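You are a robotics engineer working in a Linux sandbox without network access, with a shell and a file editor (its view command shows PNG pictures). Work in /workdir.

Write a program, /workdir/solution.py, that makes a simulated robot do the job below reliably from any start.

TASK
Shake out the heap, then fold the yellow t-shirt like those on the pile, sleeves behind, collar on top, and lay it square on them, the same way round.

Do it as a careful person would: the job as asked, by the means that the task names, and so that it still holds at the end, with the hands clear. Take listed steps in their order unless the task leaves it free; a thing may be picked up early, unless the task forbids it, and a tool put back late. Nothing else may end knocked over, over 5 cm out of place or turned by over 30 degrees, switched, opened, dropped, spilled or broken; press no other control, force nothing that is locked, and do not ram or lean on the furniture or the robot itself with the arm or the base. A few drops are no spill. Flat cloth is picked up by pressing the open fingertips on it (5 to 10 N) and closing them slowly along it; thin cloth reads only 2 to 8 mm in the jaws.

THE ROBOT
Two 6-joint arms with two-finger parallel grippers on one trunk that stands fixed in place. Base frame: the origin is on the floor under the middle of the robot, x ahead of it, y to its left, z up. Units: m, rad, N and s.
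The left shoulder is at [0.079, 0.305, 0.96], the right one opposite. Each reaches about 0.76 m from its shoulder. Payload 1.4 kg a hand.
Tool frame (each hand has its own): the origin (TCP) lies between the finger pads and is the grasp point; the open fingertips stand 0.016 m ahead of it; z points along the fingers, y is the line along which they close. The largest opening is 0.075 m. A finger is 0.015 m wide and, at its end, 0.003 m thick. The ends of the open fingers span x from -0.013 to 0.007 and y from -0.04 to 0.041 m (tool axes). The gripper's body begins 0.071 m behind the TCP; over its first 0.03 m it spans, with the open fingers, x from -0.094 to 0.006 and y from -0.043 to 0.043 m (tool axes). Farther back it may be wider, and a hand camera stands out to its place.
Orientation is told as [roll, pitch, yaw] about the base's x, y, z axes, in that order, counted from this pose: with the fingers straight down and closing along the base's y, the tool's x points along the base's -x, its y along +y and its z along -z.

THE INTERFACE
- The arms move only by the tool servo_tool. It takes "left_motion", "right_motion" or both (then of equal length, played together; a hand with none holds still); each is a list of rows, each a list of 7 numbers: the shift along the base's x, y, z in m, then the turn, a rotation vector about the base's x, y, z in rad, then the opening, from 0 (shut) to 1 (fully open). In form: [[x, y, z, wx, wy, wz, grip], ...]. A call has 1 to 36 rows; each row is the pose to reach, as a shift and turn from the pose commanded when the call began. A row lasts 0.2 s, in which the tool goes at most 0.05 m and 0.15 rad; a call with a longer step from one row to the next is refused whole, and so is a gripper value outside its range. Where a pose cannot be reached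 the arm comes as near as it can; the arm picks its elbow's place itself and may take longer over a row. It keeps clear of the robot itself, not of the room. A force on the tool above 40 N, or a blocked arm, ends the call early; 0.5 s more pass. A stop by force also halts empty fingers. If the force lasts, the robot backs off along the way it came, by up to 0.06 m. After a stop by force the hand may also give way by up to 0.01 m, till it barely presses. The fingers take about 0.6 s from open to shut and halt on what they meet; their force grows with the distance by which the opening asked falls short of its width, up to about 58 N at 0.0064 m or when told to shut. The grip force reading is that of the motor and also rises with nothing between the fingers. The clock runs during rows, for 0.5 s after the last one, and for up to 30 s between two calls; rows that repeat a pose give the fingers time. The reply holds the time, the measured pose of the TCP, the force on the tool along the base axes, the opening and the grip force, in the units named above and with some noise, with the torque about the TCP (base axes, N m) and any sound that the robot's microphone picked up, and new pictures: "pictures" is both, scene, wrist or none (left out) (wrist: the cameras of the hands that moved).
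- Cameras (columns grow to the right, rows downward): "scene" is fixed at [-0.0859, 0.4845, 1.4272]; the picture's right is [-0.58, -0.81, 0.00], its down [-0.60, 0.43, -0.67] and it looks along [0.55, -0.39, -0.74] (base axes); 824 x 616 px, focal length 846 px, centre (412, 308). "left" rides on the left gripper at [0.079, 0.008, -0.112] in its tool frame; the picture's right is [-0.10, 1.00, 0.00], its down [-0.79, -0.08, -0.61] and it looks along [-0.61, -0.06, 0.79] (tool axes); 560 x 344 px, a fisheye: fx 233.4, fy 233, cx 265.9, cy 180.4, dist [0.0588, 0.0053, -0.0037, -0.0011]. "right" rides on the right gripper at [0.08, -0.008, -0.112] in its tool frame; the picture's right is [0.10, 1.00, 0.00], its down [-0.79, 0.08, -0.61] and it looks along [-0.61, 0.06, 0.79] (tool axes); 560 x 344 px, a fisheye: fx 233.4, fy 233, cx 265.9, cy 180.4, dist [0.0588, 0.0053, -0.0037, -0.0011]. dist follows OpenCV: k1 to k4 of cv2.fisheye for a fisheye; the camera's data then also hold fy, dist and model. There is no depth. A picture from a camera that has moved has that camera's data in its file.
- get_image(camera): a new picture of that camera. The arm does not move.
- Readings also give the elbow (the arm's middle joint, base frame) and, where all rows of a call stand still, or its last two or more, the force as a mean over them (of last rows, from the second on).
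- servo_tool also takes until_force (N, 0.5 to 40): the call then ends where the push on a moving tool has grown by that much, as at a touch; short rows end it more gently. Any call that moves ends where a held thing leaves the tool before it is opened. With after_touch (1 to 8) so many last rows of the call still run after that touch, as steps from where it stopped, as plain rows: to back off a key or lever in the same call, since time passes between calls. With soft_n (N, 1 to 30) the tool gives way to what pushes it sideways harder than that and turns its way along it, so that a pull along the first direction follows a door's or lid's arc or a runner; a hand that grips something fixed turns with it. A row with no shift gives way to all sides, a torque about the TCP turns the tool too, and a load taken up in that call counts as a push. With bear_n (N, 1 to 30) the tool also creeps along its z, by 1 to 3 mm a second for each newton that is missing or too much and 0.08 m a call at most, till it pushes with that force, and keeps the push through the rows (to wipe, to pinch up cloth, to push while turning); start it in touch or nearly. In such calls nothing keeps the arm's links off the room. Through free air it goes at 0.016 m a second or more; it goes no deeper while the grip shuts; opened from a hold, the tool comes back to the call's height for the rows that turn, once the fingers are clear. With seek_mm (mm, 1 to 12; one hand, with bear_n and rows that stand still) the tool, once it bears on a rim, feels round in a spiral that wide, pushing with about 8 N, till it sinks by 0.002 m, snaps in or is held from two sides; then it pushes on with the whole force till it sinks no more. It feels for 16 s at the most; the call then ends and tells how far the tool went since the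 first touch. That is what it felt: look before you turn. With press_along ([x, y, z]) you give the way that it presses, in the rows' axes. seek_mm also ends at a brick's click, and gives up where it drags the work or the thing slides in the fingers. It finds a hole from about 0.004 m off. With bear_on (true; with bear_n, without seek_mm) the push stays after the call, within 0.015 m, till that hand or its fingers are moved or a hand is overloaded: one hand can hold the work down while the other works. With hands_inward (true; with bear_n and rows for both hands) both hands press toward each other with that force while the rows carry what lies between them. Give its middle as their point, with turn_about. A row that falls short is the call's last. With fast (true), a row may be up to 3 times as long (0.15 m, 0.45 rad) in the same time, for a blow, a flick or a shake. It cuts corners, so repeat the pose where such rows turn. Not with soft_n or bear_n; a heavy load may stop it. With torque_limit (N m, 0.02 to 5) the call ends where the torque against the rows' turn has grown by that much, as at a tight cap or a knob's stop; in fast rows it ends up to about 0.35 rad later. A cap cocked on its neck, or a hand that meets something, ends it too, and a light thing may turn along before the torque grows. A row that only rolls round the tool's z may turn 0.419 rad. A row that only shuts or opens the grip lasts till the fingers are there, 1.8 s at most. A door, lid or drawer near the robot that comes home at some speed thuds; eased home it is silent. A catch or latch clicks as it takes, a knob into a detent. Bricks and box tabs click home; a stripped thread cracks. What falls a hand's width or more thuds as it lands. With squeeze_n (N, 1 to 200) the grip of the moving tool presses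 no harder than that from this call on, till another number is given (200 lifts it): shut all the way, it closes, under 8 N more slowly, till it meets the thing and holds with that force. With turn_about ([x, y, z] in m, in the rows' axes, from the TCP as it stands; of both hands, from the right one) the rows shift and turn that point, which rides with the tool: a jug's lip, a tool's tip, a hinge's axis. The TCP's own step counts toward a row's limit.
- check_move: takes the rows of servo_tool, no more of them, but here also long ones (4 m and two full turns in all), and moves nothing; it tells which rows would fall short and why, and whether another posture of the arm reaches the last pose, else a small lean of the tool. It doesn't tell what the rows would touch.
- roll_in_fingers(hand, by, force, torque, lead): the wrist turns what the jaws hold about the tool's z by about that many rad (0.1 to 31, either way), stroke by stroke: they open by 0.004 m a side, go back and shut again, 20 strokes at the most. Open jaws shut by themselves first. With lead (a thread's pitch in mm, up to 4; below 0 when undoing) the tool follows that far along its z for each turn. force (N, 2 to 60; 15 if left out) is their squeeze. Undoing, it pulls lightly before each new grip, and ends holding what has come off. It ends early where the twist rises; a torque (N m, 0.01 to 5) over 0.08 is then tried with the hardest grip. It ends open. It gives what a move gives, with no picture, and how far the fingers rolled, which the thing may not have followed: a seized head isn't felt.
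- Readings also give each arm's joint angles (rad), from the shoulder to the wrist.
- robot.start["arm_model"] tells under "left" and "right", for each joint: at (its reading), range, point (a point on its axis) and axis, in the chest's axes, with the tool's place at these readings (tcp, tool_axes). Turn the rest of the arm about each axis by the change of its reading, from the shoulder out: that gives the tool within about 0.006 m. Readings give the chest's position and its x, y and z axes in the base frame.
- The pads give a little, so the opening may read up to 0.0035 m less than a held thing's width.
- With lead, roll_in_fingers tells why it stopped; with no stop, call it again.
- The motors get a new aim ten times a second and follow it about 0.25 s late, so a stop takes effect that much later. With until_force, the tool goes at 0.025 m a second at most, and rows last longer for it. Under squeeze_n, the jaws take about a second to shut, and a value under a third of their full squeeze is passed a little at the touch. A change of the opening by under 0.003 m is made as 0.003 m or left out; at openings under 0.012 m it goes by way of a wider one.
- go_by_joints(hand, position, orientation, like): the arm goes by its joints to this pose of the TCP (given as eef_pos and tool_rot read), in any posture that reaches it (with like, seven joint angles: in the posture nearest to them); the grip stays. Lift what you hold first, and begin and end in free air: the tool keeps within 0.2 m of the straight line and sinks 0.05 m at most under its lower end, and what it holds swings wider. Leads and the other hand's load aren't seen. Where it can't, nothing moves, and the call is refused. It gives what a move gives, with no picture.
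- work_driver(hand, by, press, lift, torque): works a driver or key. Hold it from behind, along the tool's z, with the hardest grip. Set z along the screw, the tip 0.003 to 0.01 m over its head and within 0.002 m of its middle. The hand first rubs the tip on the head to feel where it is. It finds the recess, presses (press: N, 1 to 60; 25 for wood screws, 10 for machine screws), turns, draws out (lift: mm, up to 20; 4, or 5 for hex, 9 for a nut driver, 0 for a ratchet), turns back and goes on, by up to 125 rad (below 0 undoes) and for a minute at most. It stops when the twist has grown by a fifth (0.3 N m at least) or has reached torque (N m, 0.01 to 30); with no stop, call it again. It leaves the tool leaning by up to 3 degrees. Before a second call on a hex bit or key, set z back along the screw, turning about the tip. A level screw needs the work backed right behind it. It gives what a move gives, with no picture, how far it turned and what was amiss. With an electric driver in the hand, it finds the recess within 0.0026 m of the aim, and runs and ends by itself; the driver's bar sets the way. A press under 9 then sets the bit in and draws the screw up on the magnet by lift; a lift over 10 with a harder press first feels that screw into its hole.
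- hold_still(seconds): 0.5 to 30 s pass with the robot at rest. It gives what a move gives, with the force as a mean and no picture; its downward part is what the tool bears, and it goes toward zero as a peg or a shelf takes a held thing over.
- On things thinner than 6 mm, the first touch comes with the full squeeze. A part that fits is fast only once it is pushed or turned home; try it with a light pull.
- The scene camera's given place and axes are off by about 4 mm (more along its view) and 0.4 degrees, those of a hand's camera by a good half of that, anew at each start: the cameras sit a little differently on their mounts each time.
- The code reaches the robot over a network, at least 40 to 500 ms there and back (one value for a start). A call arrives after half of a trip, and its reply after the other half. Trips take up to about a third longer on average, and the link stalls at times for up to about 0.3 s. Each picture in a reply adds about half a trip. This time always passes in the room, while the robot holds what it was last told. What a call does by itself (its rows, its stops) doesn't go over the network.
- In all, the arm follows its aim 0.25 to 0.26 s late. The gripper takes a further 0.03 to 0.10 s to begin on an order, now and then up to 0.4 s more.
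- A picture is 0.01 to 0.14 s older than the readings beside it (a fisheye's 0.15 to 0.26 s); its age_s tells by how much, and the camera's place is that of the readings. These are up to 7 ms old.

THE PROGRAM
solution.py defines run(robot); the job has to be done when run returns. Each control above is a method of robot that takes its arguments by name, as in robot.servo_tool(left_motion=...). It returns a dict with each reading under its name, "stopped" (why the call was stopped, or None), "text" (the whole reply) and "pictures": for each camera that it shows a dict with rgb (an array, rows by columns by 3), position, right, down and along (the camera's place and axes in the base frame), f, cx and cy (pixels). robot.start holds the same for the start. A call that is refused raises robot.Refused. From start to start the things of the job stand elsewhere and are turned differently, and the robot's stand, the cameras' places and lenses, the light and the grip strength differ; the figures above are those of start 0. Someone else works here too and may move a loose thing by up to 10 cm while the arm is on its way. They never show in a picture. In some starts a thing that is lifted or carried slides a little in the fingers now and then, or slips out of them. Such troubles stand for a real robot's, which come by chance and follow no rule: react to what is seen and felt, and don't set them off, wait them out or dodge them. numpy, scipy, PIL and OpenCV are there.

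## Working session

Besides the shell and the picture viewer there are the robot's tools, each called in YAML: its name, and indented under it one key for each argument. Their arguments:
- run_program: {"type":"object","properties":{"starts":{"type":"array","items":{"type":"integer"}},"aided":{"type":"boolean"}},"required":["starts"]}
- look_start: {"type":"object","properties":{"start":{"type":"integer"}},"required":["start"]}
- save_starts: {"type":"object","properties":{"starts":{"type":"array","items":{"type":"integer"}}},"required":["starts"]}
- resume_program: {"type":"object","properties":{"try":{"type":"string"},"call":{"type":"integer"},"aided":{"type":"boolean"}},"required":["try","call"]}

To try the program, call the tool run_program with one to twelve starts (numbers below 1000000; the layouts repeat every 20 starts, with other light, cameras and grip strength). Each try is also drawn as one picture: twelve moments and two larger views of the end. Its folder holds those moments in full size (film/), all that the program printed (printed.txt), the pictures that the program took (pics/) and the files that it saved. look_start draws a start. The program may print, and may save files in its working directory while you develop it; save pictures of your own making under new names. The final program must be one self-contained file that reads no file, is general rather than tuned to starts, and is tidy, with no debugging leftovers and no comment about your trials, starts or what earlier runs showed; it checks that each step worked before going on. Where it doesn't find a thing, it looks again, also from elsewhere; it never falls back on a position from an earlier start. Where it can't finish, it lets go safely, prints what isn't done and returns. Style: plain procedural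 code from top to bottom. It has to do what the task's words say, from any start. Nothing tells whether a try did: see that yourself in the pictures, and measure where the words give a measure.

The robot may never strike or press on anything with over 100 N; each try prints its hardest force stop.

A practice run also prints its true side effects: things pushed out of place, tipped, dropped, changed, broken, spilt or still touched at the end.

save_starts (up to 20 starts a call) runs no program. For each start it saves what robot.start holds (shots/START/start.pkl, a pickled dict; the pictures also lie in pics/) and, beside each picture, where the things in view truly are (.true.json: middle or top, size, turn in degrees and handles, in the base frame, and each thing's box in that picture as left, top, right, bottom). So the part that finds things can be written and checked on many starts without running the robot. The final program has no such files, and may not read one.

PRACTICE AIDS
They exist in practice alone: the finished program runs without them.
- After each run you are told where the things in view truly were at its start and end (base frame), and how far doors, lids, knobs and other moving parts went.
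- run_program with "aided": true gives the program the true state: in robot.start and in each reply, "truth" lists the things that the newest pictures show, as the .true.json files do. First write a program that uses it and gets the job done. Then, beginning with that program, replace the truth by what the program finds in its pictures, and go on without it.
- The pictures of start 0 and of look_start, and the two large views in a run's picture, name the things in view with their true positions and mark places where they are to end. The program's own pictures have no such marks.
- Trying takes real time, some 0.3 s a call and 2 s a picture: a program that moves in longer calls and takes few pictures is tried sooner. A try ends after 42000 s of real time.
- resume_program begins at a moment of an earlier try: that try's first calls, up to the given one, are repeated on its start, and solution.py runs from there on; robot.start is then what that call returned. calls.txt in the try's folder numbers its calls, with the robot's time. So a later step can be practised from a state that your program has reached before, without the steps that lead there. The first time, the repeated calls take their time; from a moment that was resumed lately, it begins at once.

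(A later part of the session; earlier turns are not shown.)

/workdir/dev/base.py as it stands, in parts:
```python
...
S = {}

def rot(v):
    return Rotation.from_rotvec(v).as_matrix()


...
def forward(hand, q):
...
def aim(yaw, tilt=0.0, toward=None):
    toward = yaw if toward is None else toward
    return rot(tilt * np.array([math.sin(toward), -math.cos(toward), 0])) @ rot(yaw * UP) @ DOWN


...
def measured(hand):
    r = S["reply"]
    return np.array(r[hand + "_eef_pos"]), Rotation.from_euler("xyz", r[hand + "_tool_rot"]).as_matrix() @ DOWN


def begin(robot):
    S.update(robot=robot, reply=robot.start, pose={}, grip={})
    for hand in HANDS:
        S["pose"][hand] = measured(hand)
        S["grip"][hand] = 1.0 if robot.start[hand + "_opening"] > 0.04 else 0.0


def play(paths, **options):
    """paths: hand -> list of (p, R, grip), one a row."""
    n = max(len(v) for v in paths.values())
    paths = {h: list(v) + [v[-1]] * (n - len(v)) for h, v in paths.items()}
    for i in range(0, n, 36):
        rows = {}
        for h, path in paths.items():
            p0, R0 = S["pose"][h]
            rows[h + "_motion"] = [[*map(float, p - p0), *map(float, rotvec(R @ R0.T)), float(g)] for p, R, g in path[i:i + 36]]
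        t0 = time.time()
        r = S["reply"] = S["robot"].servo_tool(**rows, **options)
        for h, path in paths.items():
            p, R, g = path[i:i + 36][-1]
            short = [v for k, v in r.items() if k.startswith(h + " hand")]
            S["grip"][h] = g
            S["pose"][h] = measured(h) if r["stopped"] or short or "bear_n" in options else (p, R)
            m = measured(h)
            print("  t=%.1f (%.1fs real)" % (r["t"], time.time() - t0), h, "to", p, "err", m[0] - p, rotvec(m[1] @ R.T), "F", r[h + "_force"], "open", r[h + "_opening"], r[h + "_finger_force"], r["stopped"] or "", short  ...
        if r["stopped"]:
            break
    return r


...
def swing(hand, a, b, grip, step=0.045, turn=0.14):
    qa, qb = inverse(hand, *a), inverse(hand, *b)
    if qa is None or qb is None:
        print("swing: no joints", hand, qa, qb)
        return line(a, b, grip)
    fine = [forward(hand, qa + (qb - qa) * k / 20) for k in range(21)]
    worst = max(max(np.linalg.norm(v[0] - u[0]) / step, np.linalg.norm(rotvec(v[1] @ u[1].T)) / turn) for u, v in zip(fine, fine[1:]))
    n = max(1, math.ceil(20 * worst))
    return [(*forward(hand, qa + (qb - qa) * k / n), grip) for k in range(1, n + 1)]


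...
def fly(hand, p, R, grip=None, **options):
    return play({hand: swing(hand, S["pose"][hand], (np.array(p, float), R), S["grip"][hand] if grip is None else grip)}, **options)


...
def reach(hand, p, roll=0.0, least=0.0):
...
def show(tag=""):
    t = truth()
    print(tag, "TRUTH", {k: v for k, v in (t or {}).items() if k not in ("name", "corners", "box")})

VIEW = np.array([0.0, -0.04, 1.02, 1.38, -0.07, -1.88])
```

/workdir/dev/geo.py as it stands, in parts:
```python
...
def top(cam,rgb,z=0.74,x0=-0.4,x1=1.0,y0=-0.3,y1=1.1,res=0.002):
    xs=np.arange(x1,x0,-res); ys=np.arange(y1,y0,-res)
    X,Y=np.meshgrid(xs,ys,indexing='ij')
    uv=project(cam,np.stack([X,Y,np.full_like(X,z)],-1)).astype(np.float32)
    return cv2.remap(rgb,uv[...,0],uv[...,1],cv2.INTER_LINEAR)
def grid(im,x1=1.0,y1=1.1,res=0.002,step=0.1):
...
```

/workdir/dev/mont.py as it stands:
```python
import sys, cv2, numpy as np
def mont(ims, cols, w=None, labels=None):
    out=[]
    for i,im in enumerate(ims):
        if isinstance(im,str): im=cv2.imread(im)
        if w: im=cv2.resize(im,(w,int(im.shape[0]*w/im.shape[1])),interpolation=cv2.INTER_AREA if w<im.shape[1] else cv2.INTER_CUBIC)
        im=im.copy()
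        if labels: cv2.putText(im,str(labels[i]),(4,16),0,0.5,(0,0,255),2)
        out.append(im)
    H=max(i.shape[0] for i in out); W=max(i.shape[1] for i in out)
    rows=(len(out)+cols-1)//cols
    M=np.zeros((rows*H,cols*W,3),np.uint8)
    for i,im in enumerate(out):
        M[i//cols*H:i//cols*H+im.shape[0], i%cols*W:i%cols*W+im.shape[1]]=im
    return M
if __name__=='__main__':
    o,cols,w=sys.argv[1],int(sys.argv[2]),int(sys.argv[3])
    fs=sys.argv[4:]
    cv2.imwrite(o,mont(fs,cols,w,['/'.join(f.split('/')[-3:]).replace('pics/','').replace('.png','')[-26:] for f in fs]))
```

run_program:
  starts: [15,14,12,11]
  aided: true

```text
start 15: the program ran to its end; ended at 46 s after 21 calls; force stops 0; side effects: none; picture: runs/005_start15/film.png
truly, at the start (base frame, m): yellow t-shirt middle [0.305, 0.368, 0.767], its own corners (two of the hem, then the upper outer ends) [[0.26, 0.403, 0.742], [0.253, 0.32, 0.742], [0.266, 0.278, 0.741], [0.293, 0.459, 0.741]], the middle of its top edge [0.386, 0.302, 0.749], 20% lying open; folded white t-shirt middle [0.031, 0.655, 0.771], turned -27.0 degrees; folded blue t-shirt middle [0.03, 0.669, 0.75], turned -30.0 degrees
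truly, at the end (base frame, m): yellow t-shirt middle [0.423, 0.155, 0.758], its own corners (two of the hem, then the upper outer ends) [[0.383, 0.356, 0.743], [0.353, 0.306, 0.741], [0.455, 0.128, 0.743], [0.523, 0.207, 0.745]], the middle of its top edge [0.484, -0.017, 0.755], 34% lying open
.0s real) left to [0.45  0.15  0.742] err [-0.002 -0.001  0.012] [-0.005  0.009 -0.002] F [1.9, 0.3, 20.7] open 0.0749 0.1   
  t=13.3 (1.5s real) left to [0.45  0.15  0.738] err [-0.002 -0.001  0.016] [-0.005  0.012 -0.002] F [-1.5, 0.2, 25.6] open 0.0749 0.0   
  t=15.1 (2.9s real) left to [0.45 0.15 0.9 ] err [-0.001 -0.    -0.003] [-0.005  0.005 -0.002] F [-0.3, 0.6, -3.1] open 0.0749 0.1   
  t=17.1 (4.1s real) left to [0.377 0.31  0.84 ] err [-0.    -0.    -0.001] [0.003 0.007 0.007] F [6.1, -0.6, -0.6] open 0.0749 0.2   
  t=18.7 (2.6s real) left to [0.377 0.31  0.752] err [-0.001 -0.     0.003] [0.003 0.007 0.007] F [-1.3, 0.6, 11.3] open 0.0749 0.0   
  t=24.6 (64.3s real) left to [0.377 0.31  0.752] err [-0.007 -0.005  0.002] [-0.02   0.031  0.012] F [-2.1, -2.6, 5.2] open 0.0077 7.0   
  t=28.9 (61.2s real) left to [0.45 0.4  1.33] err [-0.    -0.001 -0.007] [ 0.007  0.023 -0.007] F [3.0, 0.3, 4.3] open 0.0053 51.9   
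hang TRUTH {'centre': [0.428, 0.392, 1.154], 'top_z': 1.378, 'own_corners': [[0.42, 0.361, 0.927], [0.392, 0.375, 0.955], [0.486, 0.387, 1.176], [0.45, 0.453, 1.116]], 'lies_open': 0.09, 'neck': [0.441, 0.399, 1.35]}
  t=31.8 (44.1s real) left to [0.45 0.4  1.33] err [ 0.002  0.002 -0.001] [ 0.011  0.008 -0.004] F [0.8, 0.3, -2.9] open 0.0053 52.3   
shaken TRUTH {'centre': [0.431, 0.398, 1.158], 'top_z': 1.384, 'own_corners': [[0.427, 0.374, 0.93], [0.395, 0.382, 0.958], [0.492, 0.39, 1.18], [0.452, 0.447, 1.119]], 'lies_open': 0.09, 'neck': [0.443, 0.402, 1.355]}
hanging length 0.40000000000000024
  t=38.0 (96.7s real) left to [ 0.48 -0.    0.78] err [-0.001  0.001  0.001] [-0.002  0.004  0.011] F [-5.6, 3.3, 1.2] open 0.005 52.0   
  t=39.5 (20.4s real) left to [ 0.48 -0.    0.78] err [-0.     0.    -0.001] [-0.     0.003  0.011] F [3.8, -2.7, -1.1] open 0.0749 0.1   
  t=41.0 (2.3s real) left to [ 0.48 -0.    0.88] err [-0.004  0.004 -0.02 ] [0.009 0.016 0.002] F [4.2, -2.4, -2.4] open 0.0749 0.1  ["row 3 (row 3: the arm can't take that pose from this posture; short by 0.017 m and 0.0 rad)"] 
swing: no joints left None [ 0.   -0.04  1.02  1.38 -0.07 -1.88]
  t=45.8 (9.6s real) left to [0.416 0.247 1.251] err [ 0.003 -0.003  0.002] [0.015 0.003 0.004] F [-3.3, -1.0, -6.6] open 0.0 40.0   
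laid TRUTH {'centre': [0.423, 0.155, 0.758], 'top_z': 0.801, 'own_corners': [[0.383, 0.356, 0.743], [0.353, 0.306, 0.741], [0.455, 0.128, 0.743], [0.523, 0.207, 0.745]], 'lies_open': 0.34, 'neck': [0.484, -0.017, 0.755]}
end 1798413953.6574786

start 14: the program ran to its end; ended at 30 s after 12 calls; force stops 0; side effects: none; picture: runs/005_start14/film.png
truly, at the start (base frame, m): yellow t-shirt middle [0.301, 0.351, 0.767], its own corners (two of the hem, then the upper outer ends) [[0.254, 0.319, 0.742], [0.331, 0.287, 0.742], [0.374, 0.287, 0.741], [0.211, 0.369, 0.741]], the middle of its top edge [0.389, 0.407, 0.749], 20% lying open; folded white t-shirt middle [0.045, 0.658, 0.771], turned -22.0 degrees; folded blue t-shirt middle [0.045, 0.669, 0.75], turned -25.0 degrees
truly, at the end (base frame, m): yellow t-shirt middle [0.552, 0.005, 0.766], its own corners (two of the hem, then the upper outer ends) [[0.59, 0.001, 0.741], [0.602, -0.033, 0.747], [0.687, 0.046, 0.742], [0.463, 0.011, 0.753]], the middle of its top edge [0.628, 0.092, 0.746], 20% lying open
start 14 1798413610.4984682
  t=3.4 (4.2s real) right to [ 0.25 -0.2   1.1 ] err [-0.001  0.001 -0.   ] [-0.002  0.005 -0.008] F [-0.2, -0.4, 2.6] open 0.0751 0.0   
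  t=5.2 (3.3s real) left to [0.223 0.367 0.84 ] err [-0.     0.002  0.002] [0.    0.002 0.001] F [-1.9, -1.3, 0.8] open 0.0751 0.0   
  t=6.6 (12.3s real) left to [0.223 0.367 0.752] err [-0.005  0.002  0.006] [ 0.005  0.024 -0.004] F [1.4, -4.5, 24.7] open 0.0745 0.1   
  t=8.9 (59.4s real) left to [0.223 0.367 0.752] err [-0.004  0.012  0.007] [ 0.064  0.023 -0.004] F [2.6, -0.9, 22.9] open 0.0113 52.0   
  t=13.1 (100.9s real) left to [0.45 0.4  1.33] err [ 0.001 -0.    -0.003] [ 0.011  0.025 -0.01 ] F [2.1, -0.1, 3.6] open 0.0106 50.6   
hang TRUTH {'centre': [0.482, 0.403, 1.357], 'top_z': 1.43, 'own_corners': [[0.484, 0.354, 1.3], [0.5, 0.336, 1.383], [0.564, 0.401, 1.281], [0.459, 0.401, 1.31]], 'lies_open': 0.13, 'neck': [0.542, 0.449, 1.277]}
  t=15.8 (60.3s real) left to [0.45 0.4  1.33] err [-0.006 -0.005 -0.001] [ 0.015  0.01  -0.016] F [-2.6, 0.3, -6.6] open 0.0106 50.5   
shaken TRUTH {'centre': [0.472, 0.399, 1.357], 'top_z': 1.431, 'own_corners': [[0.473, 0.354, 1.298], [0.487, 0.329, 1.38], [0.543, 0.398, 1.272], [0.452, 0.396, 1.314]], 'lies_open': 0.13, 'neck': [0.525, 0.441, 1.271]}
hanging length 0.058000000000000274
  t=22.5 (159.5s real) left to [ 0.48 -0.    0.78] err [-0.002  0.002  0.   ] [0.002 0.007 0.018] F [7.6, -7.1, -1.4] open 0.0104 49.3   
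  t=23.8 (24.5s real) left to [ 0.48 -0.    0.78] err [-0.001  0.003  0.   ] [0.003 0.004 0.004] F [-3.2, 1.8, -1.1] open 0.0747 0.0   
  t=25.1 (17.4s real) left to [ 0.48 -0.    0.88] err [-0.002  0.002 -0.008] [-0.004 -0.006 -0.001] F [-1.8, 1.4, 1.4] open 0.0747 0.0  ["row 3 (row 3: the arm can't take that pose from this posture; short by 0.012 m and 0.0 rad)"] 
swing: no joints left None [ 0.   -0.04  1.02  1.38 -0.07 -1.88]
  t=29.8 (15.3s real) left to [0.416 0.247 1.251] err [ 0.001 -0.001 -0.002] [-0.002 -0.004 -0.007] F [-3.6, -1.1, -6.8] open 0.0 37.4   
laid TRUTH {'centre': [0.552, 0.005, 0.766], 'top_z': 0.826, 'own_corners': [[0.59, 0.001, 0.741], [0.602, -0.033, 0.747], [0.687, 0.046, 0.742], [0.463, 0.011, 0.753]], 'lies_open': 0.2, 'neck': [0.628, 0.092, 0.746]}
end 1798414081.445774

start 12: the program ran to its end; ended at 35 s after 12 calls; force stops 0; side effects: none; picture: runs/005_start12/film.png
truly, at the start (base frame, m): yellow t-shirt middle [0.313, 0.342, 0.767], its own corners (two of the hem, then the upper outer ends) [[0.319, 0.285, 0.742], [0.383, 0.338, 0.742], [0.405, 0.375, 0.741], [0.254, 0.272, 0.741]], the middle of its top edge [0.306, 0.446, 0.749], 20% lying open; folded white t-shirt middle [-0.026, 0.585, 0.771], turned -51.0 degrees; folded blue t-shirt middle [-0.018, 0.591, 0.75], turned -53.0 degrees
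truly, at the end (base frame, m): yellow t-shirt middle [0.442, 0.247, 0.754], its own corners (two of the hem, then the upper outer ends) [[0.478, 0.416, 0.742], [0.45, 0.3, 0.744], [0.478, -0.009, 0.741], [0.465, 0.447, 0.744]], the middle of its top edge [0.437, 0.229, 0.742], 34% lying open
start 12 1798413611.2195215
  t=3.4 (3.9s real) right to [ 0.25 -0.2   1.1 ] err [-0.001 -0.001 -0.   ] [-0.005  0.004 -0.006] F [-1.0, 1.7, 2.0] open 0.0749 0.0   
  t=5.3 (3.7s real) left to [0.394 0.371 0.84 ] err [-0.    -0.001  0.   ] [ 0.001 -0.004 -0.004] F [-5.8, -1.2, 0.1] open 0.0749 0.1   
  t=7.0 (8.7s real) left to [0.394 0.371 0.752] err [0.    0.    0.004] [ 0.005 -0.    -0.004] F [2.5, 0.3, 14.2] open 0.0749 0.0   
  t=12.8 (94.0s real) left to [0.394 0.371 0.752] err [-0.005  0.005  0.003] [ 0.03   0.026 -0.005] F [0.6, 1.4, 10.6] open 0.0065 7.2   
  t=17.6 (66.3s real) left to [0.45 0.4  1.33] err [-0.001 -0.001 -0.004] [-0.01   0.018  0.004] F [3.6, 1.1, 5.9] open 0.004 52.5   
hang TRUTH {'centre': [0.47, 0.407, 1.054], 'top_z': 1.331, 'own_corners': [[0.484, 0.396, 0.832], [0.497, 0.379, 0.995], [0.467, 0.4, 1.319], [0.525, 0.449, 0.857]], 'lies_open': 0.1, 'neck': [0.479, 0.352, 1.071]}
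  t=20.8 (35.9s real) left to [0.45 0.4  1.33] err [-0.    -0.001 -0.003] [-0.006  0.006  0.007] F [-2.7, -0.9, -6.3] open 0.004 52.7   
shaken TRUTH {'centre': [0.462, 0.402, 1.055], 'top_z': 1.334, 'own_corners': [[0.469, 0.383, 0.832], [0.485, 0.375, 0.995], [0.468, 0.4, 1.321], [0.502, 0.442, 0.853]], 'lies_open': 0.1, 'neck': [0.471, 0.349, 1.073]}
hanging length 0.49800000000000033
  t=26.9 (77.6s real) left to [ 0.48 -0.    0.78] err [ 0.    -0.001  0.003] [0.002 0.003 0.011] F [-6.7, 4.9, 0.9] open 0.004 53.1   
  t=28.4 (19.0s real) left to [ 0.48 -0.    0.78] err [ 0.    -0.001  0.   ] [0.003 0.004 0.011] F [7.2, -5.4, -0.3] open 0.0749 0.0   
  t=29.9 (2.3s real) left to [ 0.48 -0.    0.88] err [-0.001  0.001 -0.024] [0.004 0.003 0.009] F [0.2, 0.1, -2.6] open 0.0749 0.0  ["row 3 (row 3: the arm can't take that pose from this posture; short by 0.022 m and 0.0 rad)"] 
swing: no joints left None [ 0.   -0.04  1.02  1.38 -0.07 -1.88]
  t=34.7 (9.7s real) left to [0.416 0.247 1.251] err [-0.001 -0.     0.002] [ 0.008 -0.009 -0.009] F [-2.2, -2.0, -6.0] open 0.0 37.0   
laid TRUTH {'centre': [0.442, 0.247, 0.754], 'top_z': 0.776, 'own_corners': [[0.478, 0.416, 0.742], [0.45, 0.3, 0.744], [0.478, -0.009, 0.741], [0.465, 0.447, 0.744]], 'lies_open': 0.34, 'neck': [0.437, 0.229, 0.742]}
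end 1798413944.8803434

start 11: the program ran to its end; ended at 34 s after 12 calls; force stops 0; side effects: none; picture: runs/005_start11/film.png
truly, at the start (base frame, m): yellow t-shirt middle [0.324, 0.346, 0.767], its own corners (two of the hem, then the upper outer ends) [[0.369, 0.31, 0.742], [0.376, 0.393, 0.742], [0.364, 0.435, 0.741], [0.335, 0.255, 0.741]], the middle of its top edge [0.244, 0.413, 0.749], 20% lying open; folded white t-shirt middle [0.095, 0.602, 0.771], turned -44.0 degrees; folded blue t-shirt middle [0.099, 0.612, 0.75], turned -47.0 degrees
truly, at the end (base frame, m): yellow t-shirt middle [0.47, 0.125, 0.754], its own corners (two of the hem, then the upper outer ends) [[0.575, 0.124, 0.742], [0.55, 0.066, 0.746], [0.352, 0.215, 0.75], [0.475, 0.179, 0.741]], the middle of its top edge [0.458, 0.284, 0.747], 36% lying open
start 11 1798413611.2269614
  t=3.5 (5.0s real) right to [ 0.25 -0.2   1.1 ] err [-0.002  0.001  0.002] [ 0.     0.003 -0.002] F [-0.5, -1.4, -0.6] open 0.0749 0.2   
  t=5.1 (3.6s real) left to [0.324 0.346 0.84 ] err [-0.003  0.     0.   ] [ 0.    -0.     0.003] F [-0.1, -0.7, 1.5] open 0.0749 0.1   
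  t=6.4 (7.2s real) left to [0.324 0.346 0.8  ] err [0.    0.001 0.001] [ 0.    -0.002  0.002] F [-0.3, 0.0, 3.7] open 0.0749 0.1   
  t=12.3 (81.3s real) left to [0.324 0.346 0.8  ] err [-0.001  0.001 -0.   ] [-0.    -0.     0.002] F [-0.3, 0.3, 0.4] open 0.0086 20.4   
  t=16.4 (64.1s real) left to [0.45 0.4  1.33] err [ 0.003  0.001 -0.005] [-0.002  0.025 -0.005] F [0.9, -1.5, -1.0] open 0.0086 19.6   
hang TRUTH {'centre': [0.483, 0.399, 1.182], 'top_z': 1.361, 'own_corners': [[0.575, 0.441, 1.247], [0.532, 0.439, 1.306], [0.386, 0.434, 1.07], [0.509, 0.309, 1.029]], 'lies_open': 0.12, 'neck': [0.442, 0.447, 1.029]}
  t=19.3 (41.0s real) left to [0.45 0.4  1.33] err [ 0.001 -0.007 -0.01 ] [ 0.002  0.012 -0.006] F [-3.2, -0.1, -6.6] open 0.0086 19.5   
shaken TRUTH {'centre': [0.484, 0.391, 1.176], 'top_z': 1.354, 'own_corners': [[0.568, 0.43, 1.235], [0.524, 0.433, 1.294], [0.399, 0.425, 1.059], [0.465, 0.305, 1.021]], 'lies_open': 0.11, 'neck': [0.463, 0.44, 1.018]}
hanging length 0.3090000000000004
  t=25.9 (105.7s real) left to [ 0.48 -0.    0.78] err [-0.004 -0.001  0.002] [0.006 0.    0.01 ] F [-10.6, 8.2, 2.6] open 0.0083 18.3   
  t=27.4 (25.0s real) left to [ 0.48 -0.    0.78] err [-0.003 -0.002  0.001] [-0.002  0.001  0.007] F [-1.7, 0.1, 1.6] open 0.0746 0.1   
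  t=28.7 (22.1s real) left to [ 0.48 -0.    0.88] err [ 0.001 -0.004 -0.018] [-0.014 -0.016  0.006] F [-4.1, 2.7, 1.1] open 0.0746 0.1  ["row 3 (row 3: the arm can't take that pose from this posture; short by 0.023 m and 0.0 rad)"] 
swing: no joints left None [ 0.   -0.04  1.02  1.38 -0.07 -1.88]
  t=33.4 (11.1s real) left to [0.416 0.247 1.251] err [-0.001  0.003 -0.004] [-0.005 -0.011 -0.023] F [-2.8, -0.4, -7.0] open 0.0 40.7   
laid TRUTH {'centre': [0.47, 0.125, 0.754], 'top_z': 0.791, 'own_corners': [[0.575, 0.124, 0.742], [0.55, 0.066, 0.746], [0.352, 0.215, 0.75], [0.475, 0.179, 0.741]], 'lies_open': 0.36, 'neck': [0.458, 0.284, 0.747]}
end 1798413992.0775666
```

```bash
cd /workdir; grep -H -E "^start|^end" runs/00[5-8]*/printed.txt; cat runs/005*/printed.txt | cut -c1-260
```

```text
runs/005_start11/printed.txt:start 11 1798413611.2269614
runs/005_start11/printed.txt:end 1798413992.0775666
runs/005_start12/printed.txt:start 12 1798413611.2195215
runs/005_start12/printed.txt:end 1798413944.8803434
runs/005_start14/printed.txt:start 14 1798413610.4984682
runs/005_start14/printed.txt:end 1798414081.445774
runs/005_start15/printed.txt:start 15 1798413610.4084306
runs/005_start15/printed.txt:end 1798413953.6574786
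start 11 1798413611.2269614
  t=3.5 (5.0s real) right to [ 0.25 -0.2   1.1 ] err [-0.002  0.001  0.002] [ 0.     0.003 -0.002] F [-0.5, -1.4, -0.6] open 0.0749 0.2   
  t=5.1 (3.6s real) left to [0.324 0.346 0.84 ] err [-0.003  0.     0.   ] [ 0.    -0.     0.003] F [-0.1, -0.7, 1.5] open 0.0749 0.1   
  t=6.4 (7.2s real) left to [0.324 0.346 0.8  ] err [0.    0.001 0.001] [ 0.    -0.002  0.002] F [-0.3, 0.0, 3.7] open 0.0749 0.1   
  t=12.3 (81.3s real) left to [0.324 0.346 0.8  ] err [-0.001  0.001 -0.   ] [-0.    -0.     0.002] F [-0.3, 0.3, 0.4] open 0.0086 20.4   
  t=16.4 (64.1s real) left to [0.45 0.4  1.33] err [ 0.003  0.001 -0.005] [-0.002  0.025 -0.005] F [0.9, -1.5, -1.0] open 0.0086 19.6   
hang TRUTH {'centre': [0.483, 0.399, 1.182], 'top_z': 1.361, 'own_corners': [[0.575, 0.441, 1.247], [0.532, 0.439, 1.306], [0.386, 0.434, 1.07], [0.509, 0.309, 1.029]], 'lies_open': 0.12, 'neck': [0.442, 0.447, 1.029]}
  t=19.3 (41.0s real) left to [0.45 0.4  1.33] err [ 0.001 -0.007 -0.01 ] [ 0.002  0.012 -0.006] F [-3.2, -0.1, -6.6] open 0.0086 19.5   
shaken TRUTH {'centre': [0.484, 0.391, 1.176], 'top_z': 1.354, 'own_corners': [[0.568, 0.43, 1.235], [0.524, 0.433, 1.294], [0.399, 0.425, 1.059], [0.465, 0.305, 1.021]], 'lies_open': 0.11, 'neck': [0.463, 0.44, 1.018]}
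hanging length 0.3090000000000004
  t=25.9 (105.7s real) left to [ 0.48 -0.    0.78] err [-0.004 -0.001  0.002] [0.006 0.    0.01 ] F [-10.6, 8.2, 2.6] open 0.0083 18.3   
  t=27.4 (25.0s real) left to [ 0.48 -0.    0.78] err [-0.003 -0.002  0.001] [-0.002  0.001  0.007] F [-1.7, 0.1, 1.6] open 0.0746 0.1   
  t=28.7 (22.1s real) left to [ 0.48 -0.    0.88] err [ 0.001 -0.004 -0.018] [-0.014 -0.016  0.006] F [-4.1, 2.7, 1.1] open 0.0746 0.1  ["row 3 (row 3: the arm can't take that pose from this posture; short by 0.023 m and 0.0 rad)"] 
swing: no joints left None [ 0.   -0.04  1.02  1.38 -0.07 -1.88]
  t=33.4 (11.1s real) left to [0.416 0.247 1.251] err [-0.001  0.003 -0.004] [-0.005 -0.011 -0.023] F [-2.8, -0.4, -7.0] open 0.0 40.7   
laid TRUTH {'centre': [0.47, 0.125, 0.754], 'top_z': 0.791, 'own_corners': [[0.575, 0.124, 0.742], [0.55, 0.066, 0.746], [0.352, 0.215, 0.75], [0.475, 0.179, 0.741]], 'lies_open': 0.36, 'neck': [0.458, 0.284, 0.747]}
end 1798413992.0775666
start 12 1798413611.2195215
  t=3.4 (3.9s real) right to [ 0.25 -0.2   1.1 ] err [-0.001 -0.001 -0.   ] [-0.005  0.004 -0.006] F [-1.0, 1.7, 2.0] open 0.0749 0.0   
  t=5.3 (3.7s real) left to [0.394 0.371 0.84 ] err [-0.    -0.001  0.   ] [ 0.001 -0.004 -0.004] F [-5.8, -1.2, 0.1] open 0.0749 0.1   
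  t=7.0 (8.7s real) left to [0.394 0.371 0.752] err [0.    0.    0.004] [ 0.005 -0.    -0.004] F [2.5, 0.3, 14.2] open 0.0749 0.0   
  t=12.8 (94.0s real) left to [0.394 0.371 0.752] err [-0.005  0.005  0.003] [ 0.03   0.026 -0.005] F [0.6, 1.4, 10.6] open 0.0065 7.2   
  t=17.6 (66.3s real) left to [0.45 0.4  1.33] err [-0.001 -0.001 -0.004] [-0.01   0.018  0.004] F [3.6, 1.1, 5.9] open 0.004 52.5   
hang TRUTH {'centre': [0.47, 0.407, 1.054], 'top_z': 1.331, 'own_corners': [[0.484, 0.396, 0.832], [0.497, 0.379, 0.995], [0.467, 0.4, 1.319], [0.525, 0.449, 0.857]], 'lies_open': 0.1, 'neck': [0.479, 0.352, 1.071]}
  t=20.8 (35.9s real) left to [0.45 0.4  1.33] err [-0.    -0.001 -0.003] [-0.006  0.006  0.007] F [-2.7, -0.9, -6.3] open 0.004 52.7   
shaken TRUTH {'centre': [0.462, 0.402, 1.055], 'top_z': 1.334, 'own_corners': [[0.469, 0.383, 0.832], [0.485, 0.375, 0.995], [0.468, 0.4, 1.321], [0.502, 0.442, 0.853]], 'lies_open': 0.1, 'neck': [0.471, 0.349, 1.073]}
hanging length 0.49800000000000033
  t=26.9 (77.6s real) left to [ 0.48 -0.    0.78] err [ 0.    -0.001  0.003] [0.002 0.003 0.011] F [-6.7, 4.9, 0.9] open 0.004 53.1   
  t=28.4 (19.0s real) left to [ 0.48 -0.    0.78] err [ 0.    -0.001  0.   ] [0.003 0.004 0.011] F [7.2, -5.4, -0.3] open 0.0749 0.0   
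  t=29.9 (2.3s real) left to [ 0.48 -0.    0.88] err [-0.001  0.001 -0.024] [0.004 0.003 0.009] F [0.2, 0.1, -2.6] open 0.0749 0.0  ["row 3 (row 3: the arm can't take that pose from this posture; short by 0.022 m and 0.0 rad)"] 
swing: no joints left None [ 0.   -0.04  1.02  1.38 -0.07 -1.88]
  t=34.7 (9.7s real) left to [0.416 0.247 1.251] err [-0.001 -0.     0.002] [ 0.008 -0.009 -0.009] F [-2.2, -2.0, -6.0] open 0.0 37.0   
laid TRUTH {'centre': [0.442, 0.247, 0.754], 'top_z': 0.776, 'own_corners': [[0.478, 0.416, 0.742], [0.45, 0.3, 0.744], [0.478, -0.009, 0.741], [0.465, 0.447, 0.744]], 'lies_open': 0.34, 'neck': [0.437, 0.229, 0.742]}
end 1798413944.8803434
start 14 1798413610.4984682
  t=3.4 (4.2s real) right to [ 0.25 -0.2   1.1 ] err [-0.001  0.001 -0.   ] [-0.002  0.005 -0.008] F [-0.2, -0.4, 2.6] open 0.0751 0.0   
  t=5.2 (3.3s real) left to [0.223 0.367 0.84 ] err [-0.     0.002  0.002] [0.    0.002 0.001] F [-1.9, -1.3, 0.8] open 0.0751 0.0   
  t=6.6 (12.3s real) left to [0.223 0.367 0.752] err [-0.005  0.002  0.006] [ 0.005  0.024 -0.004] F [1.4, -4.5, 24.7] open 0.0745 0.1   
  t=8.9 (59.4s real) left to [0.223 0.367 0.752] err [-0.004  0.012  0.007] [ 0.064  0.023 -0.004] F [2.6, -0.9, 22.9] open 0.0113 52.0   
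  t=13.1 (100.9s real) left to [0.45 0.4  1.33] err [ 0.001 -0.    -0.003] [ 0.011  0.025 -0.01 ] F [2.1, -0.1, 3.6] open 0.0106 50.6   
hang TRUTH {'centre': [0.482, 0.403, 1.357], 'top_z': 1.43, 'own_corners': [[0.484, 0.354, 1.3], [0.5, 0.336, 1.383], [0.564, 0.401, 1.281], [0.459, 0.401, 1.31]], 'lies_open': 0.13, 'neck': [0.542, 0.449, 1.277]}
  t=15.8 (60.3s real) left to [0.45 0.4  1.33] err [-0.006 -0.005 -0.001] [ 0.015  0.01  -0.016] F [-2.6, 0.3, -6.6] open 0.0106 50.5   
shaken TRUTH {'centre': [0.472, 0.399, 1.357], 'top_z': 1.431, 'own_corners': [[0.473, 0.354, 1.298], [0.487, 0.329, 1.38], [0.543, 0.398, 1.272], [0.452, 0.396, 1.314]], 'lies_open': 0.13, 'neck': [0.525, 0.441, 1.271]}
hanging length 0.058000000000000274
  t=22.5 (159.5s real) left to [ 0.48 -0.    0.78] err [-0.002  0.002  0.   ] [0.002 0.007 0.018] F [7.6, -7.1, -1.4] open 0.0104 49.3   
  t=23.8 (24.5s real) left to [ 0.48 -0.    0.78] err [-0.001  0.003  0.   ] [0.003 0.004 0.004] F [-3.2, 1.8, -1.1] open 0.0747 0.0   
  t=25.1 (17.4s real) left to [ 0.48 -0.    0.88] err [-0.002  0.002 -0.008] [-0.004 -0.006 -0.001] F [-1.8, 1.4, 1.4] open 0.0747 0.0  ["row 3 (row 3: the arm can't take that pose from this posture; short by 0.012 m and 0.0 rad)"] 
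swing: no joints left None [ 0.   -0.04  1.02  1.38 -0.07 -1.88]
  t=29.8 (15.3s real) left to [0.416 0.247 1.251] err [ 0.001 -0.001 -0.002] [-0.002 -0.004 -0.007] F [-3.6, -1.1, -6.8] open 0.0 37.4   
laid TRUTH {'centre': [0.552, 0.005, 0.766], 'top_z': 0.826, 'own_corners': [[0.59, 0.001, 0.741], [0.602, -0.033, 0.747], [0.687, 0.046, 0.742], [0.463, 0.011, 0.753]], 'lies_open': 0.2, 'neck': [0.628, 0.092, 0.746]}
end 1798414081.445774
start 15 1798413610.4084306
  t=3.3 (4.4s real) right to [ 0.25 -0.2   1.1 ] err [-0.001  0.001  0.001] [-0.005  0.005 -0.006] F [0.3, -1.9, 3.1] open 0.0749 0.1   
  t=6.2 (4.0s real) left to [0.45 0.15 0.77] err [ 0.    -0.001  0.   ] [-0.007 -0.001 -0.004] F [-8.1, 2.6, 1.6] open 0.0749 0.2   
  t=7.2 (2.1s real) left to [0.45  0.15  0.762] err [ 0.    -0.     0.002] [-0.006  0.    -0.002] F [-0.1, -0.1, 1.6] open 0.0749 0.1   
  t=8.2 (1.4s real) left to [0.45  0.15  0.758] err [-0.001 -0.     0.002] [-0.005  0.004 -0.001] F [-7.4, 1.7, 1.6] open 0.0749 0.0   
  t=9.2 (1.8s real) left to [0.45  0.15  0.754] err [-0.    -0.001  0.003] [-0.005  0.004 -0.001] F [-2.4, 0.8, 2.6] open 0.0749 0.1   
  t=10.3 (1.6s real) left to [0.45 0.15 0.75] err [-0.001 -0.001  0.006] [-0.005  0.006 -0.001] F [-2.5, 1.7, 8.6] open 0.0749 0.0   
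  t=11.3 (1.6s real) left to [0.45  0.15  0.746] err [-0.001 -0.001  0.009] [-0.007  0.007 -0.002] F [1.1, 0.5, 13.7] open 0.0749 0.1   
  t=12.3 (2.0s real) left to [0.45  0.15  0.742] err [-0.002 -0.001  0.012] [-0.005  0.009 -0.002] F [1.9, 0.3, 20.7] open 0.0749 0.1   
  t=13.3 (1.5s real) left to [0.45  0.15  0.738] err [-0.002 -0.001  0.016] [-0.005  0.012 -0.002] F [-1.5, 0.2, 25.6] open 0.0749 0.0   
  t=15.1 (2.9s real) left to [0.45 0.15 0.9 ] err [-0.001 -0.    -0.003] [-0.005  0.005 -0.002] F [-0.3, 0.6, -3.1] open 0.0749 0.1   
  t=17.1 (4.1s real) left to [0.377 0.31  0.84 ] err [-0.    -0.    -0.001] [0.003 0.007 0.007] F [6.1, -0.6, -0.6] open 0.0749 0.2   
  t=18.7 (2.6s real) left to [0.377 0.31  0.752] err [-0.001 -0.     0.003] [0.003 0.007 0.007] F [-1.3, 0.6, 11.3] open 0.0749 0.0   
  t=24.6 (64.3s real) left to [0.377 0.31  0.752] err [-0.007 -0.005  0.002] [-0.02   0.031  0.012] F [-2.1, -2.6, 5.2] open 0.0077 7.0   
  t=28.9 (61.2s real) left to [0.45 0.4  1.33] err [-0.    -0.001 -0.007] [ 0.007  0.023 -0.007] F [3.0, 0.3, 4.3] open 0.0053 51.9   
hang TRUTH {'centre': [0.428, 0.392, 1.154], 'top_z': 1.378, 'own_corners': [[0.42, 0.361, 0.927], [0.392, 0.375, 0.955], [0.486, 0.387, 1.176], [0.45, 0.453, 1.116]], 'lies_open': 0.09, 'neck': [0.441, 0.399, 1.35]}
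  t=31.8 (44.1s real) left to [0.45 0.4  1.33] err [ 0.002  0.002 -0.001] [ 0.011  0.008 -0.004] F [0.8, 0.3, -2.9] open 0.0053 52.3   
shaken TRUTH {'centre': [0.431, 0.398, 1.158], 'top_z': 1.384, 'own_corners': [[0.427, 0.374, 0.93], [0.395, 0.382, 0.958], [0.492, 0.39, 1.18], [0.452, 0.447, 1.119]], 'lies_open': 0.09, 'neck': [0.443, 0.402, 1.355]}
hanging length 0.40000000000000024
  t=38.0 (96.7s real) left to [ 0.48 -0.    0.78] err [-0.001  0.001  0.001] [-0.002  0.004  0.011] F [-5.6, 3.3, 1.2] open 0.005 52.0   
  t=39.5 (20.4s real) left to [ 0.48 -0.    0.78] err [-0.     0.    -0.001] [-0.     0.003  0.011] F [3.8, -2.7, -1.1] open 0.0749 0.1   
  t=41.0 (2.3s real) left to [ 0.48 -0.    0.88] err [-0.004  0.004 -0.02 ] [0.009 0.016 0.002] F [4.2, -2.4, -2.4] open 0.0749 0.1  ["row 3 (row 3: the arm can't take that pose from this posture; short by 0.017 m and 0.0 rad)"] 
swing: no joints left None [ 0.   -0.04  1.02  1.38 -0.07 -1.88]
  t=45.8 (9.6s real) left to [0.416 0.247 1.251] err [ 0.003 -0.003  0.002] [0.015 0.003 0.004] F [-3.3, -1.0, -6.6] open 0.0 40.0   
laid TRUTH {'centre': [0.423, 0.155, 0.758], 'top_z': 0.801, 'own_corners': [[0.383, 0.356, 0.743], [0.353, 0.306, 0.741], [0.455, 0.128, 0.743], [0.523, 0.207, 0.745]], 'lies_open': 0.34, 'neck': [0.484, -0.017, 0.755]}
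end 1798413953.6574786
```

```bash
cd /workdir; python3 dev/mont.py view/a.png 4 480 $(for s in 15 14 12 11; do ls runs/005_start$s/pics/*_left.png | tail -n 3 | head -2;  ls runs/005_start$s/pics/*_right.png | tail -n 1; ls runs/005_start$s/pics/*_left.png | tail -n 1; done)
```

```text
(no output)
```

View /workdir/view/a.png

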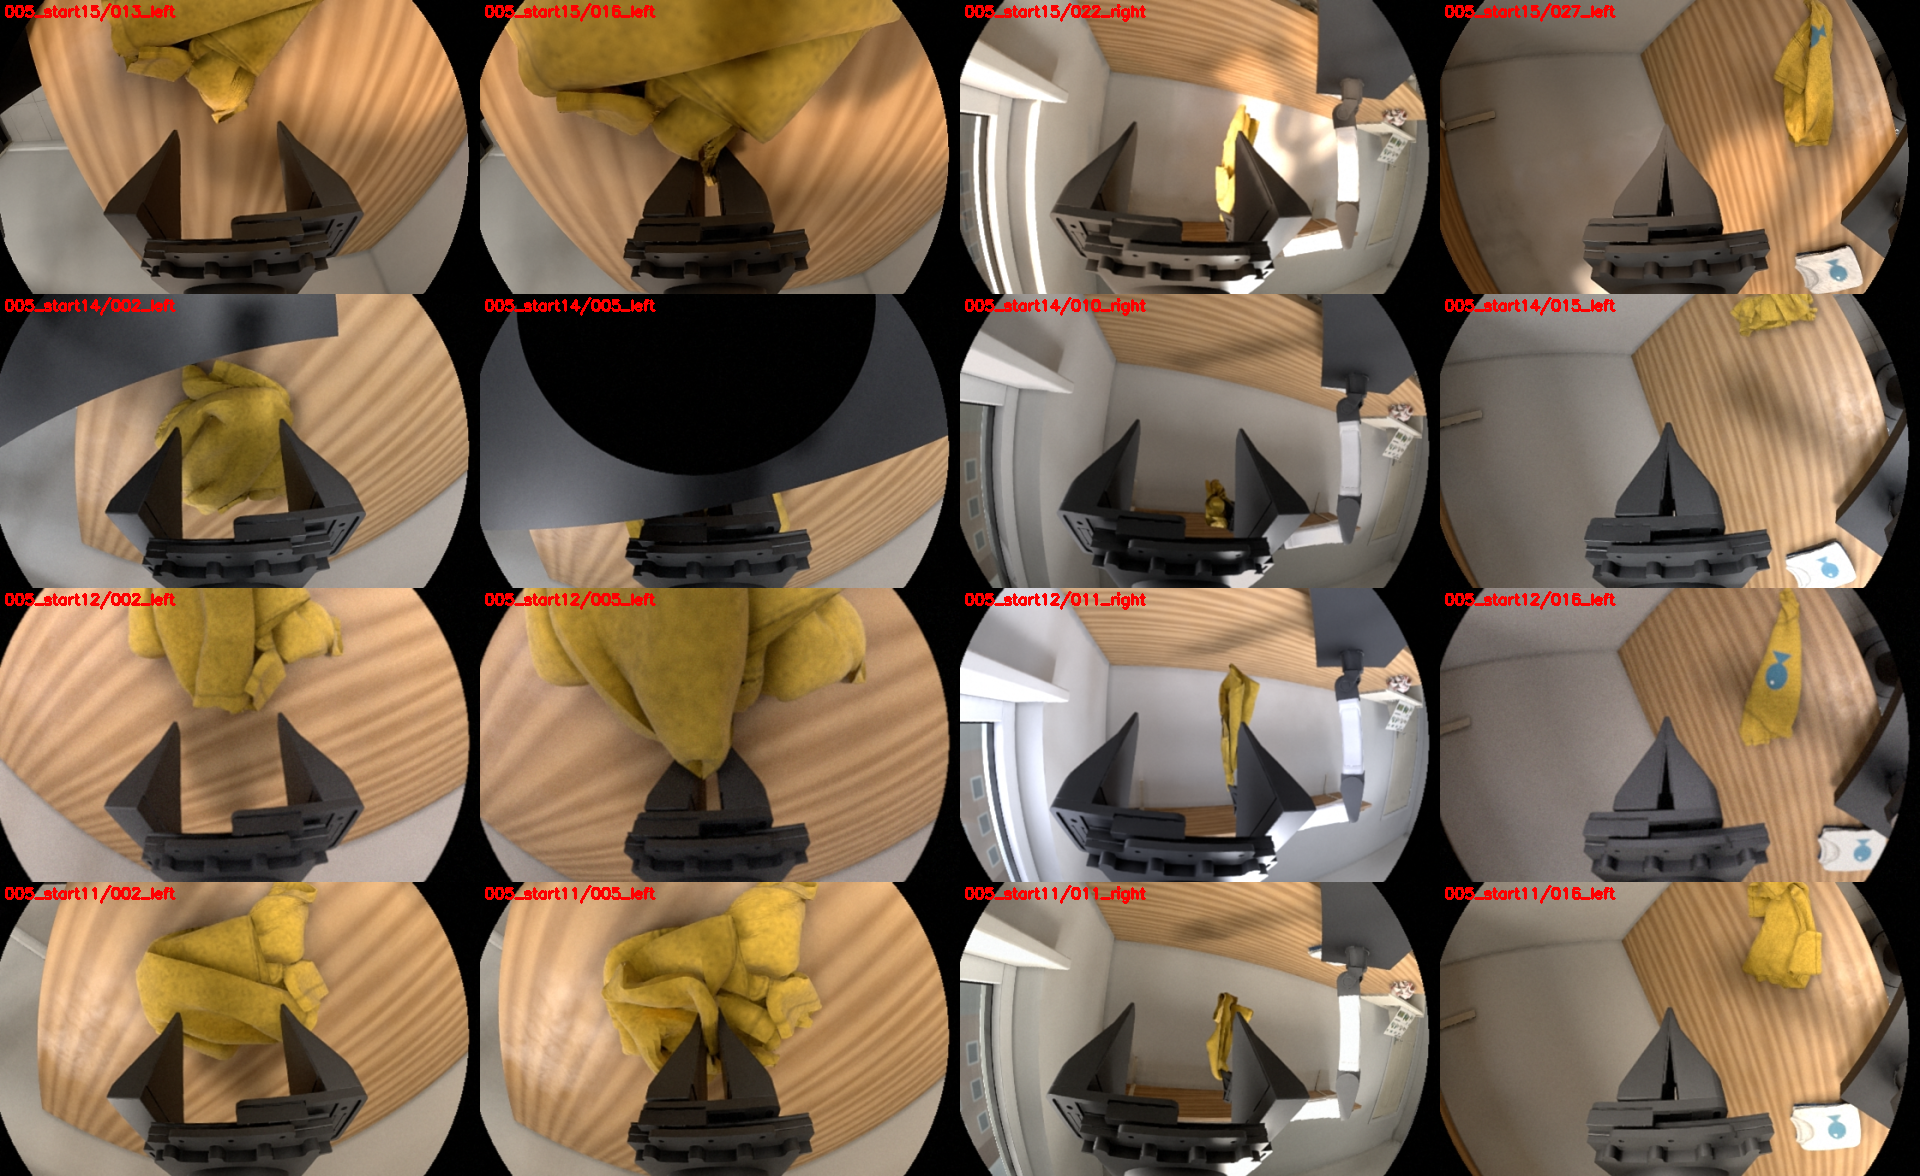

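```bash
cd /workdir; cat runs/005_start12/calls.txt | tr '\n' ';'; echo; cat runs/005_start12/pics/016_left.json; echo; ls runs/005_start12/ runs/005_start12/pics | tr '\n' ' '; python3 - <<'E'
import sys; sys.path.insert(0,'dev')
from geo import *; from mont import mont
import json,glob,re,ast
ims=[]
for s in [15,14,12,11]:
    f=sorted(glob.glob(f'runs/005_start{s}/pics/*_left.png'))[-1]
    c=json.load(open(f[:-3]+'json')); im=grid(top(c,cv2.imread(f),z=0.745,res=0.003),res=0.003)
    t=ast.literal_eval([l for l in open(f'runs/005_start{s}/printed.txt') if l.startswith('laid')][0][11:])
    px=lambda p:(int((1.1-p[1])/0.003),int((1.0-p[0])/0.003))
    for p in t['own_corners']+[t['neck']]: cv2.circle(im,px(p),3,(255,0,255),1)
    T={t['name']:t for cc in 'scene left right'.split() for t in json.load(open(f'shots/{s}/pics/000_{cc}.true.json'))['things']}
    w=T['folded blue t-shirt']; a=np.radians(w['yaw']); R=np.array([[np.cos(a),-np.sin(a)],[np.sin(a),np.cos(a)]])
    cv2.polylines(im,[np.array([px(np.array(w['centre'][:2])+R@[sx*0.0945,sy*0.1145]) for sx,sy in((1,1),(1,-1),(-1,-1),(-1,1))])],True,(255,0,255),1)
    ims.append(im)
cv2.imwrite('view/a.png',mont(ims,4))
E
```

```text
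1 3.4 s servo_tool;2 5.3 s servo_tool;3 7.0 s servo_tool;4 12.8 s servo_tool;5 17.6 s servo_tool;6 17.9 s get_image;7 20.8 s servo_tool;8 21.1 s get_image;9 26.9 s servo_tool;10 28.4 s servo_tool;11 29.9 s servo_tool;12 34.7 s servo_tool;
{"position": [0.3428, 0.1756, 1.3468], "right": [-0.7002, -0.196, -0.6865], "down": [-0.5031, 0.8177, 0.2798], "along": [0.5065, 0.5412, -0.6712], "f": 233.4, "cx": 265.9, "cy": 180.4, "fy": 233.0, "dist": [0.0588, 0.0053, -0.0037, -0.0011], "model": "fisheye", "age_s": 0.203}
runs/005_start12/: calls.txt film film.png pics printed.txt solution.py  runs/005_start12/pics: 000_left.json 000_left.png 000_right.json 000_right.png 000_scene.json 000_scene.png 002_left.json 002_left.png 005_left.json 005_left.png 008_right.json 008_right.png 011_right.json 011_right.png 016_left.json 016_left.png 016_scene.json 016_scene.png 
```

View /workdir/view/a.png

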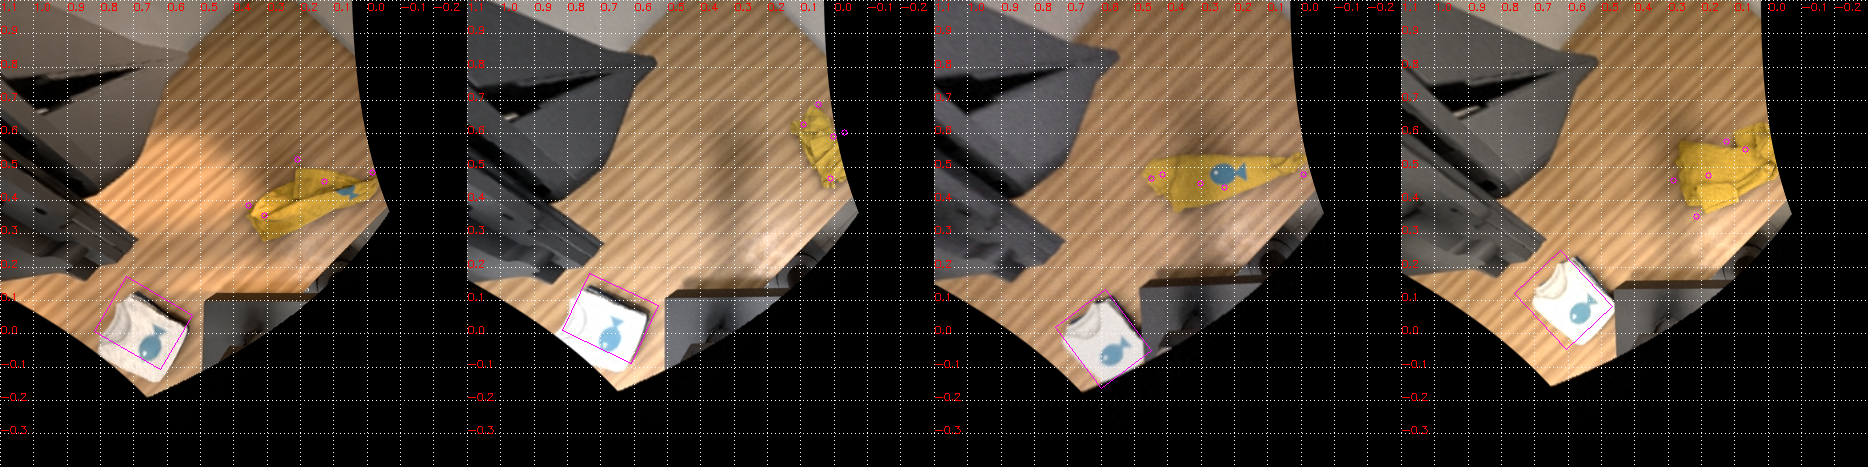

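```bash
cd /workdir; python3 - <<'E'
s=open('dev/base.py').read()
s=s.replace('            print("  t=%.1f','            log("  t=%.1f').replace('    print(tag, "TRUTH"','    log(tag, "TRUTH"').replace('print("swing: no','log("swing: no')
s=s.replace('def rot(v):','''def log(*a):
    with open("log.txt", "a") as f:
        print(*a, file=f)


def rot(v):''',1)
open('dev/base.py','w').write(s)
E
cat > dev/e3.py <<'E'
import pickle
def run(robot):
    begin(robot); t0=time.time()
    D=[]
    def shot(h,p,R):
        fly(h,p,R,grip=0)
        robot.hold_still(seconds=0.5)
        r=robot.get_image(camera=h); c=r['pictures'][h]
        D.append(dict(hand=h,cam=c,pose=measured(h),q=S['reply'][h+'_joint angles']))
    home=(np.array([0.2,-0.3,1.1]),aim(0.3,0.8))
    fly('right',*home,grip=0)
    for q in [VIEW,[0.34,0.1,0.86,1.44,-0.5,-1.6],[0.1,0.117,0.894,1.408,-0.112,1.709],[-0.56,-0.223,1.365,1.44,0.772,0.775],[-0.9,-0.293,1.431,1.394,0.827,1.055],[1.18,0.269,1.238,1.345,0.646,0.887],[1.989,0.265,1.2,1.352,-0.577,-1.17]]:
        shot('left',*forward('left',np.array(q)))
    for p,roll,least in [((0.05,0.68,0.95),0,0),((0.1,0.6,0.9),1.2,0),((0.3,0.55,0.95),0,0),((0.36,0.3,1.0),0,0),((0.33,0.33,0.9),-1.5,0),((0.33,0.33,0.9),1.5,0),((0.5,0.4,0.85),0,0.3),((0.6,0.3,0.85),0,0.4),((0.4,0.1,0.85),0,0),((0.4,0.1,0.95),1.5,0)]:
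        shot('left',*reach('left',p,roll,least))
    shot('left',*forward('left',VIEW))
    fly('left',*forward('left',np.array([1.3,-0.3,1.5,1.2,0,0])))
    D.append(dict(hand='scene',cam=robot.get_image(camera='scene')['pictures']['scene']))
    for q in [[1.264,0.742,0.14,1.337,-0.099,-1.977],[1.386,0.742,1.128,1.388,-0.849,-1.602],[1.1,0.786,0.14,1.288,-0.307,-1.46]]:
        shot('right',*forward('right',np.array(q)))
    for p,roll,least in [((0.3,0.15,0.95),0,0),((0.3,0.2,0.86),0,0),((0.5,0.05,0.85),0,0),((0.45,0.1,0.87),-1.2,0),((0.45,0.1,0.87),1.2,0)]:
        shot('right',*reach('right',p,roll,least))
    fly('right',*home)
    D.append(dict(hand='scene',cam=robot.get_image(camera='scene')['pictures']['scene']))
    pickle.dump(D,open('cal.pkl','wb'))
    print(round(time.time()-t0))
E
cat dev/base.py dev/e3.py > solution.py
```

```text
(no output)
```

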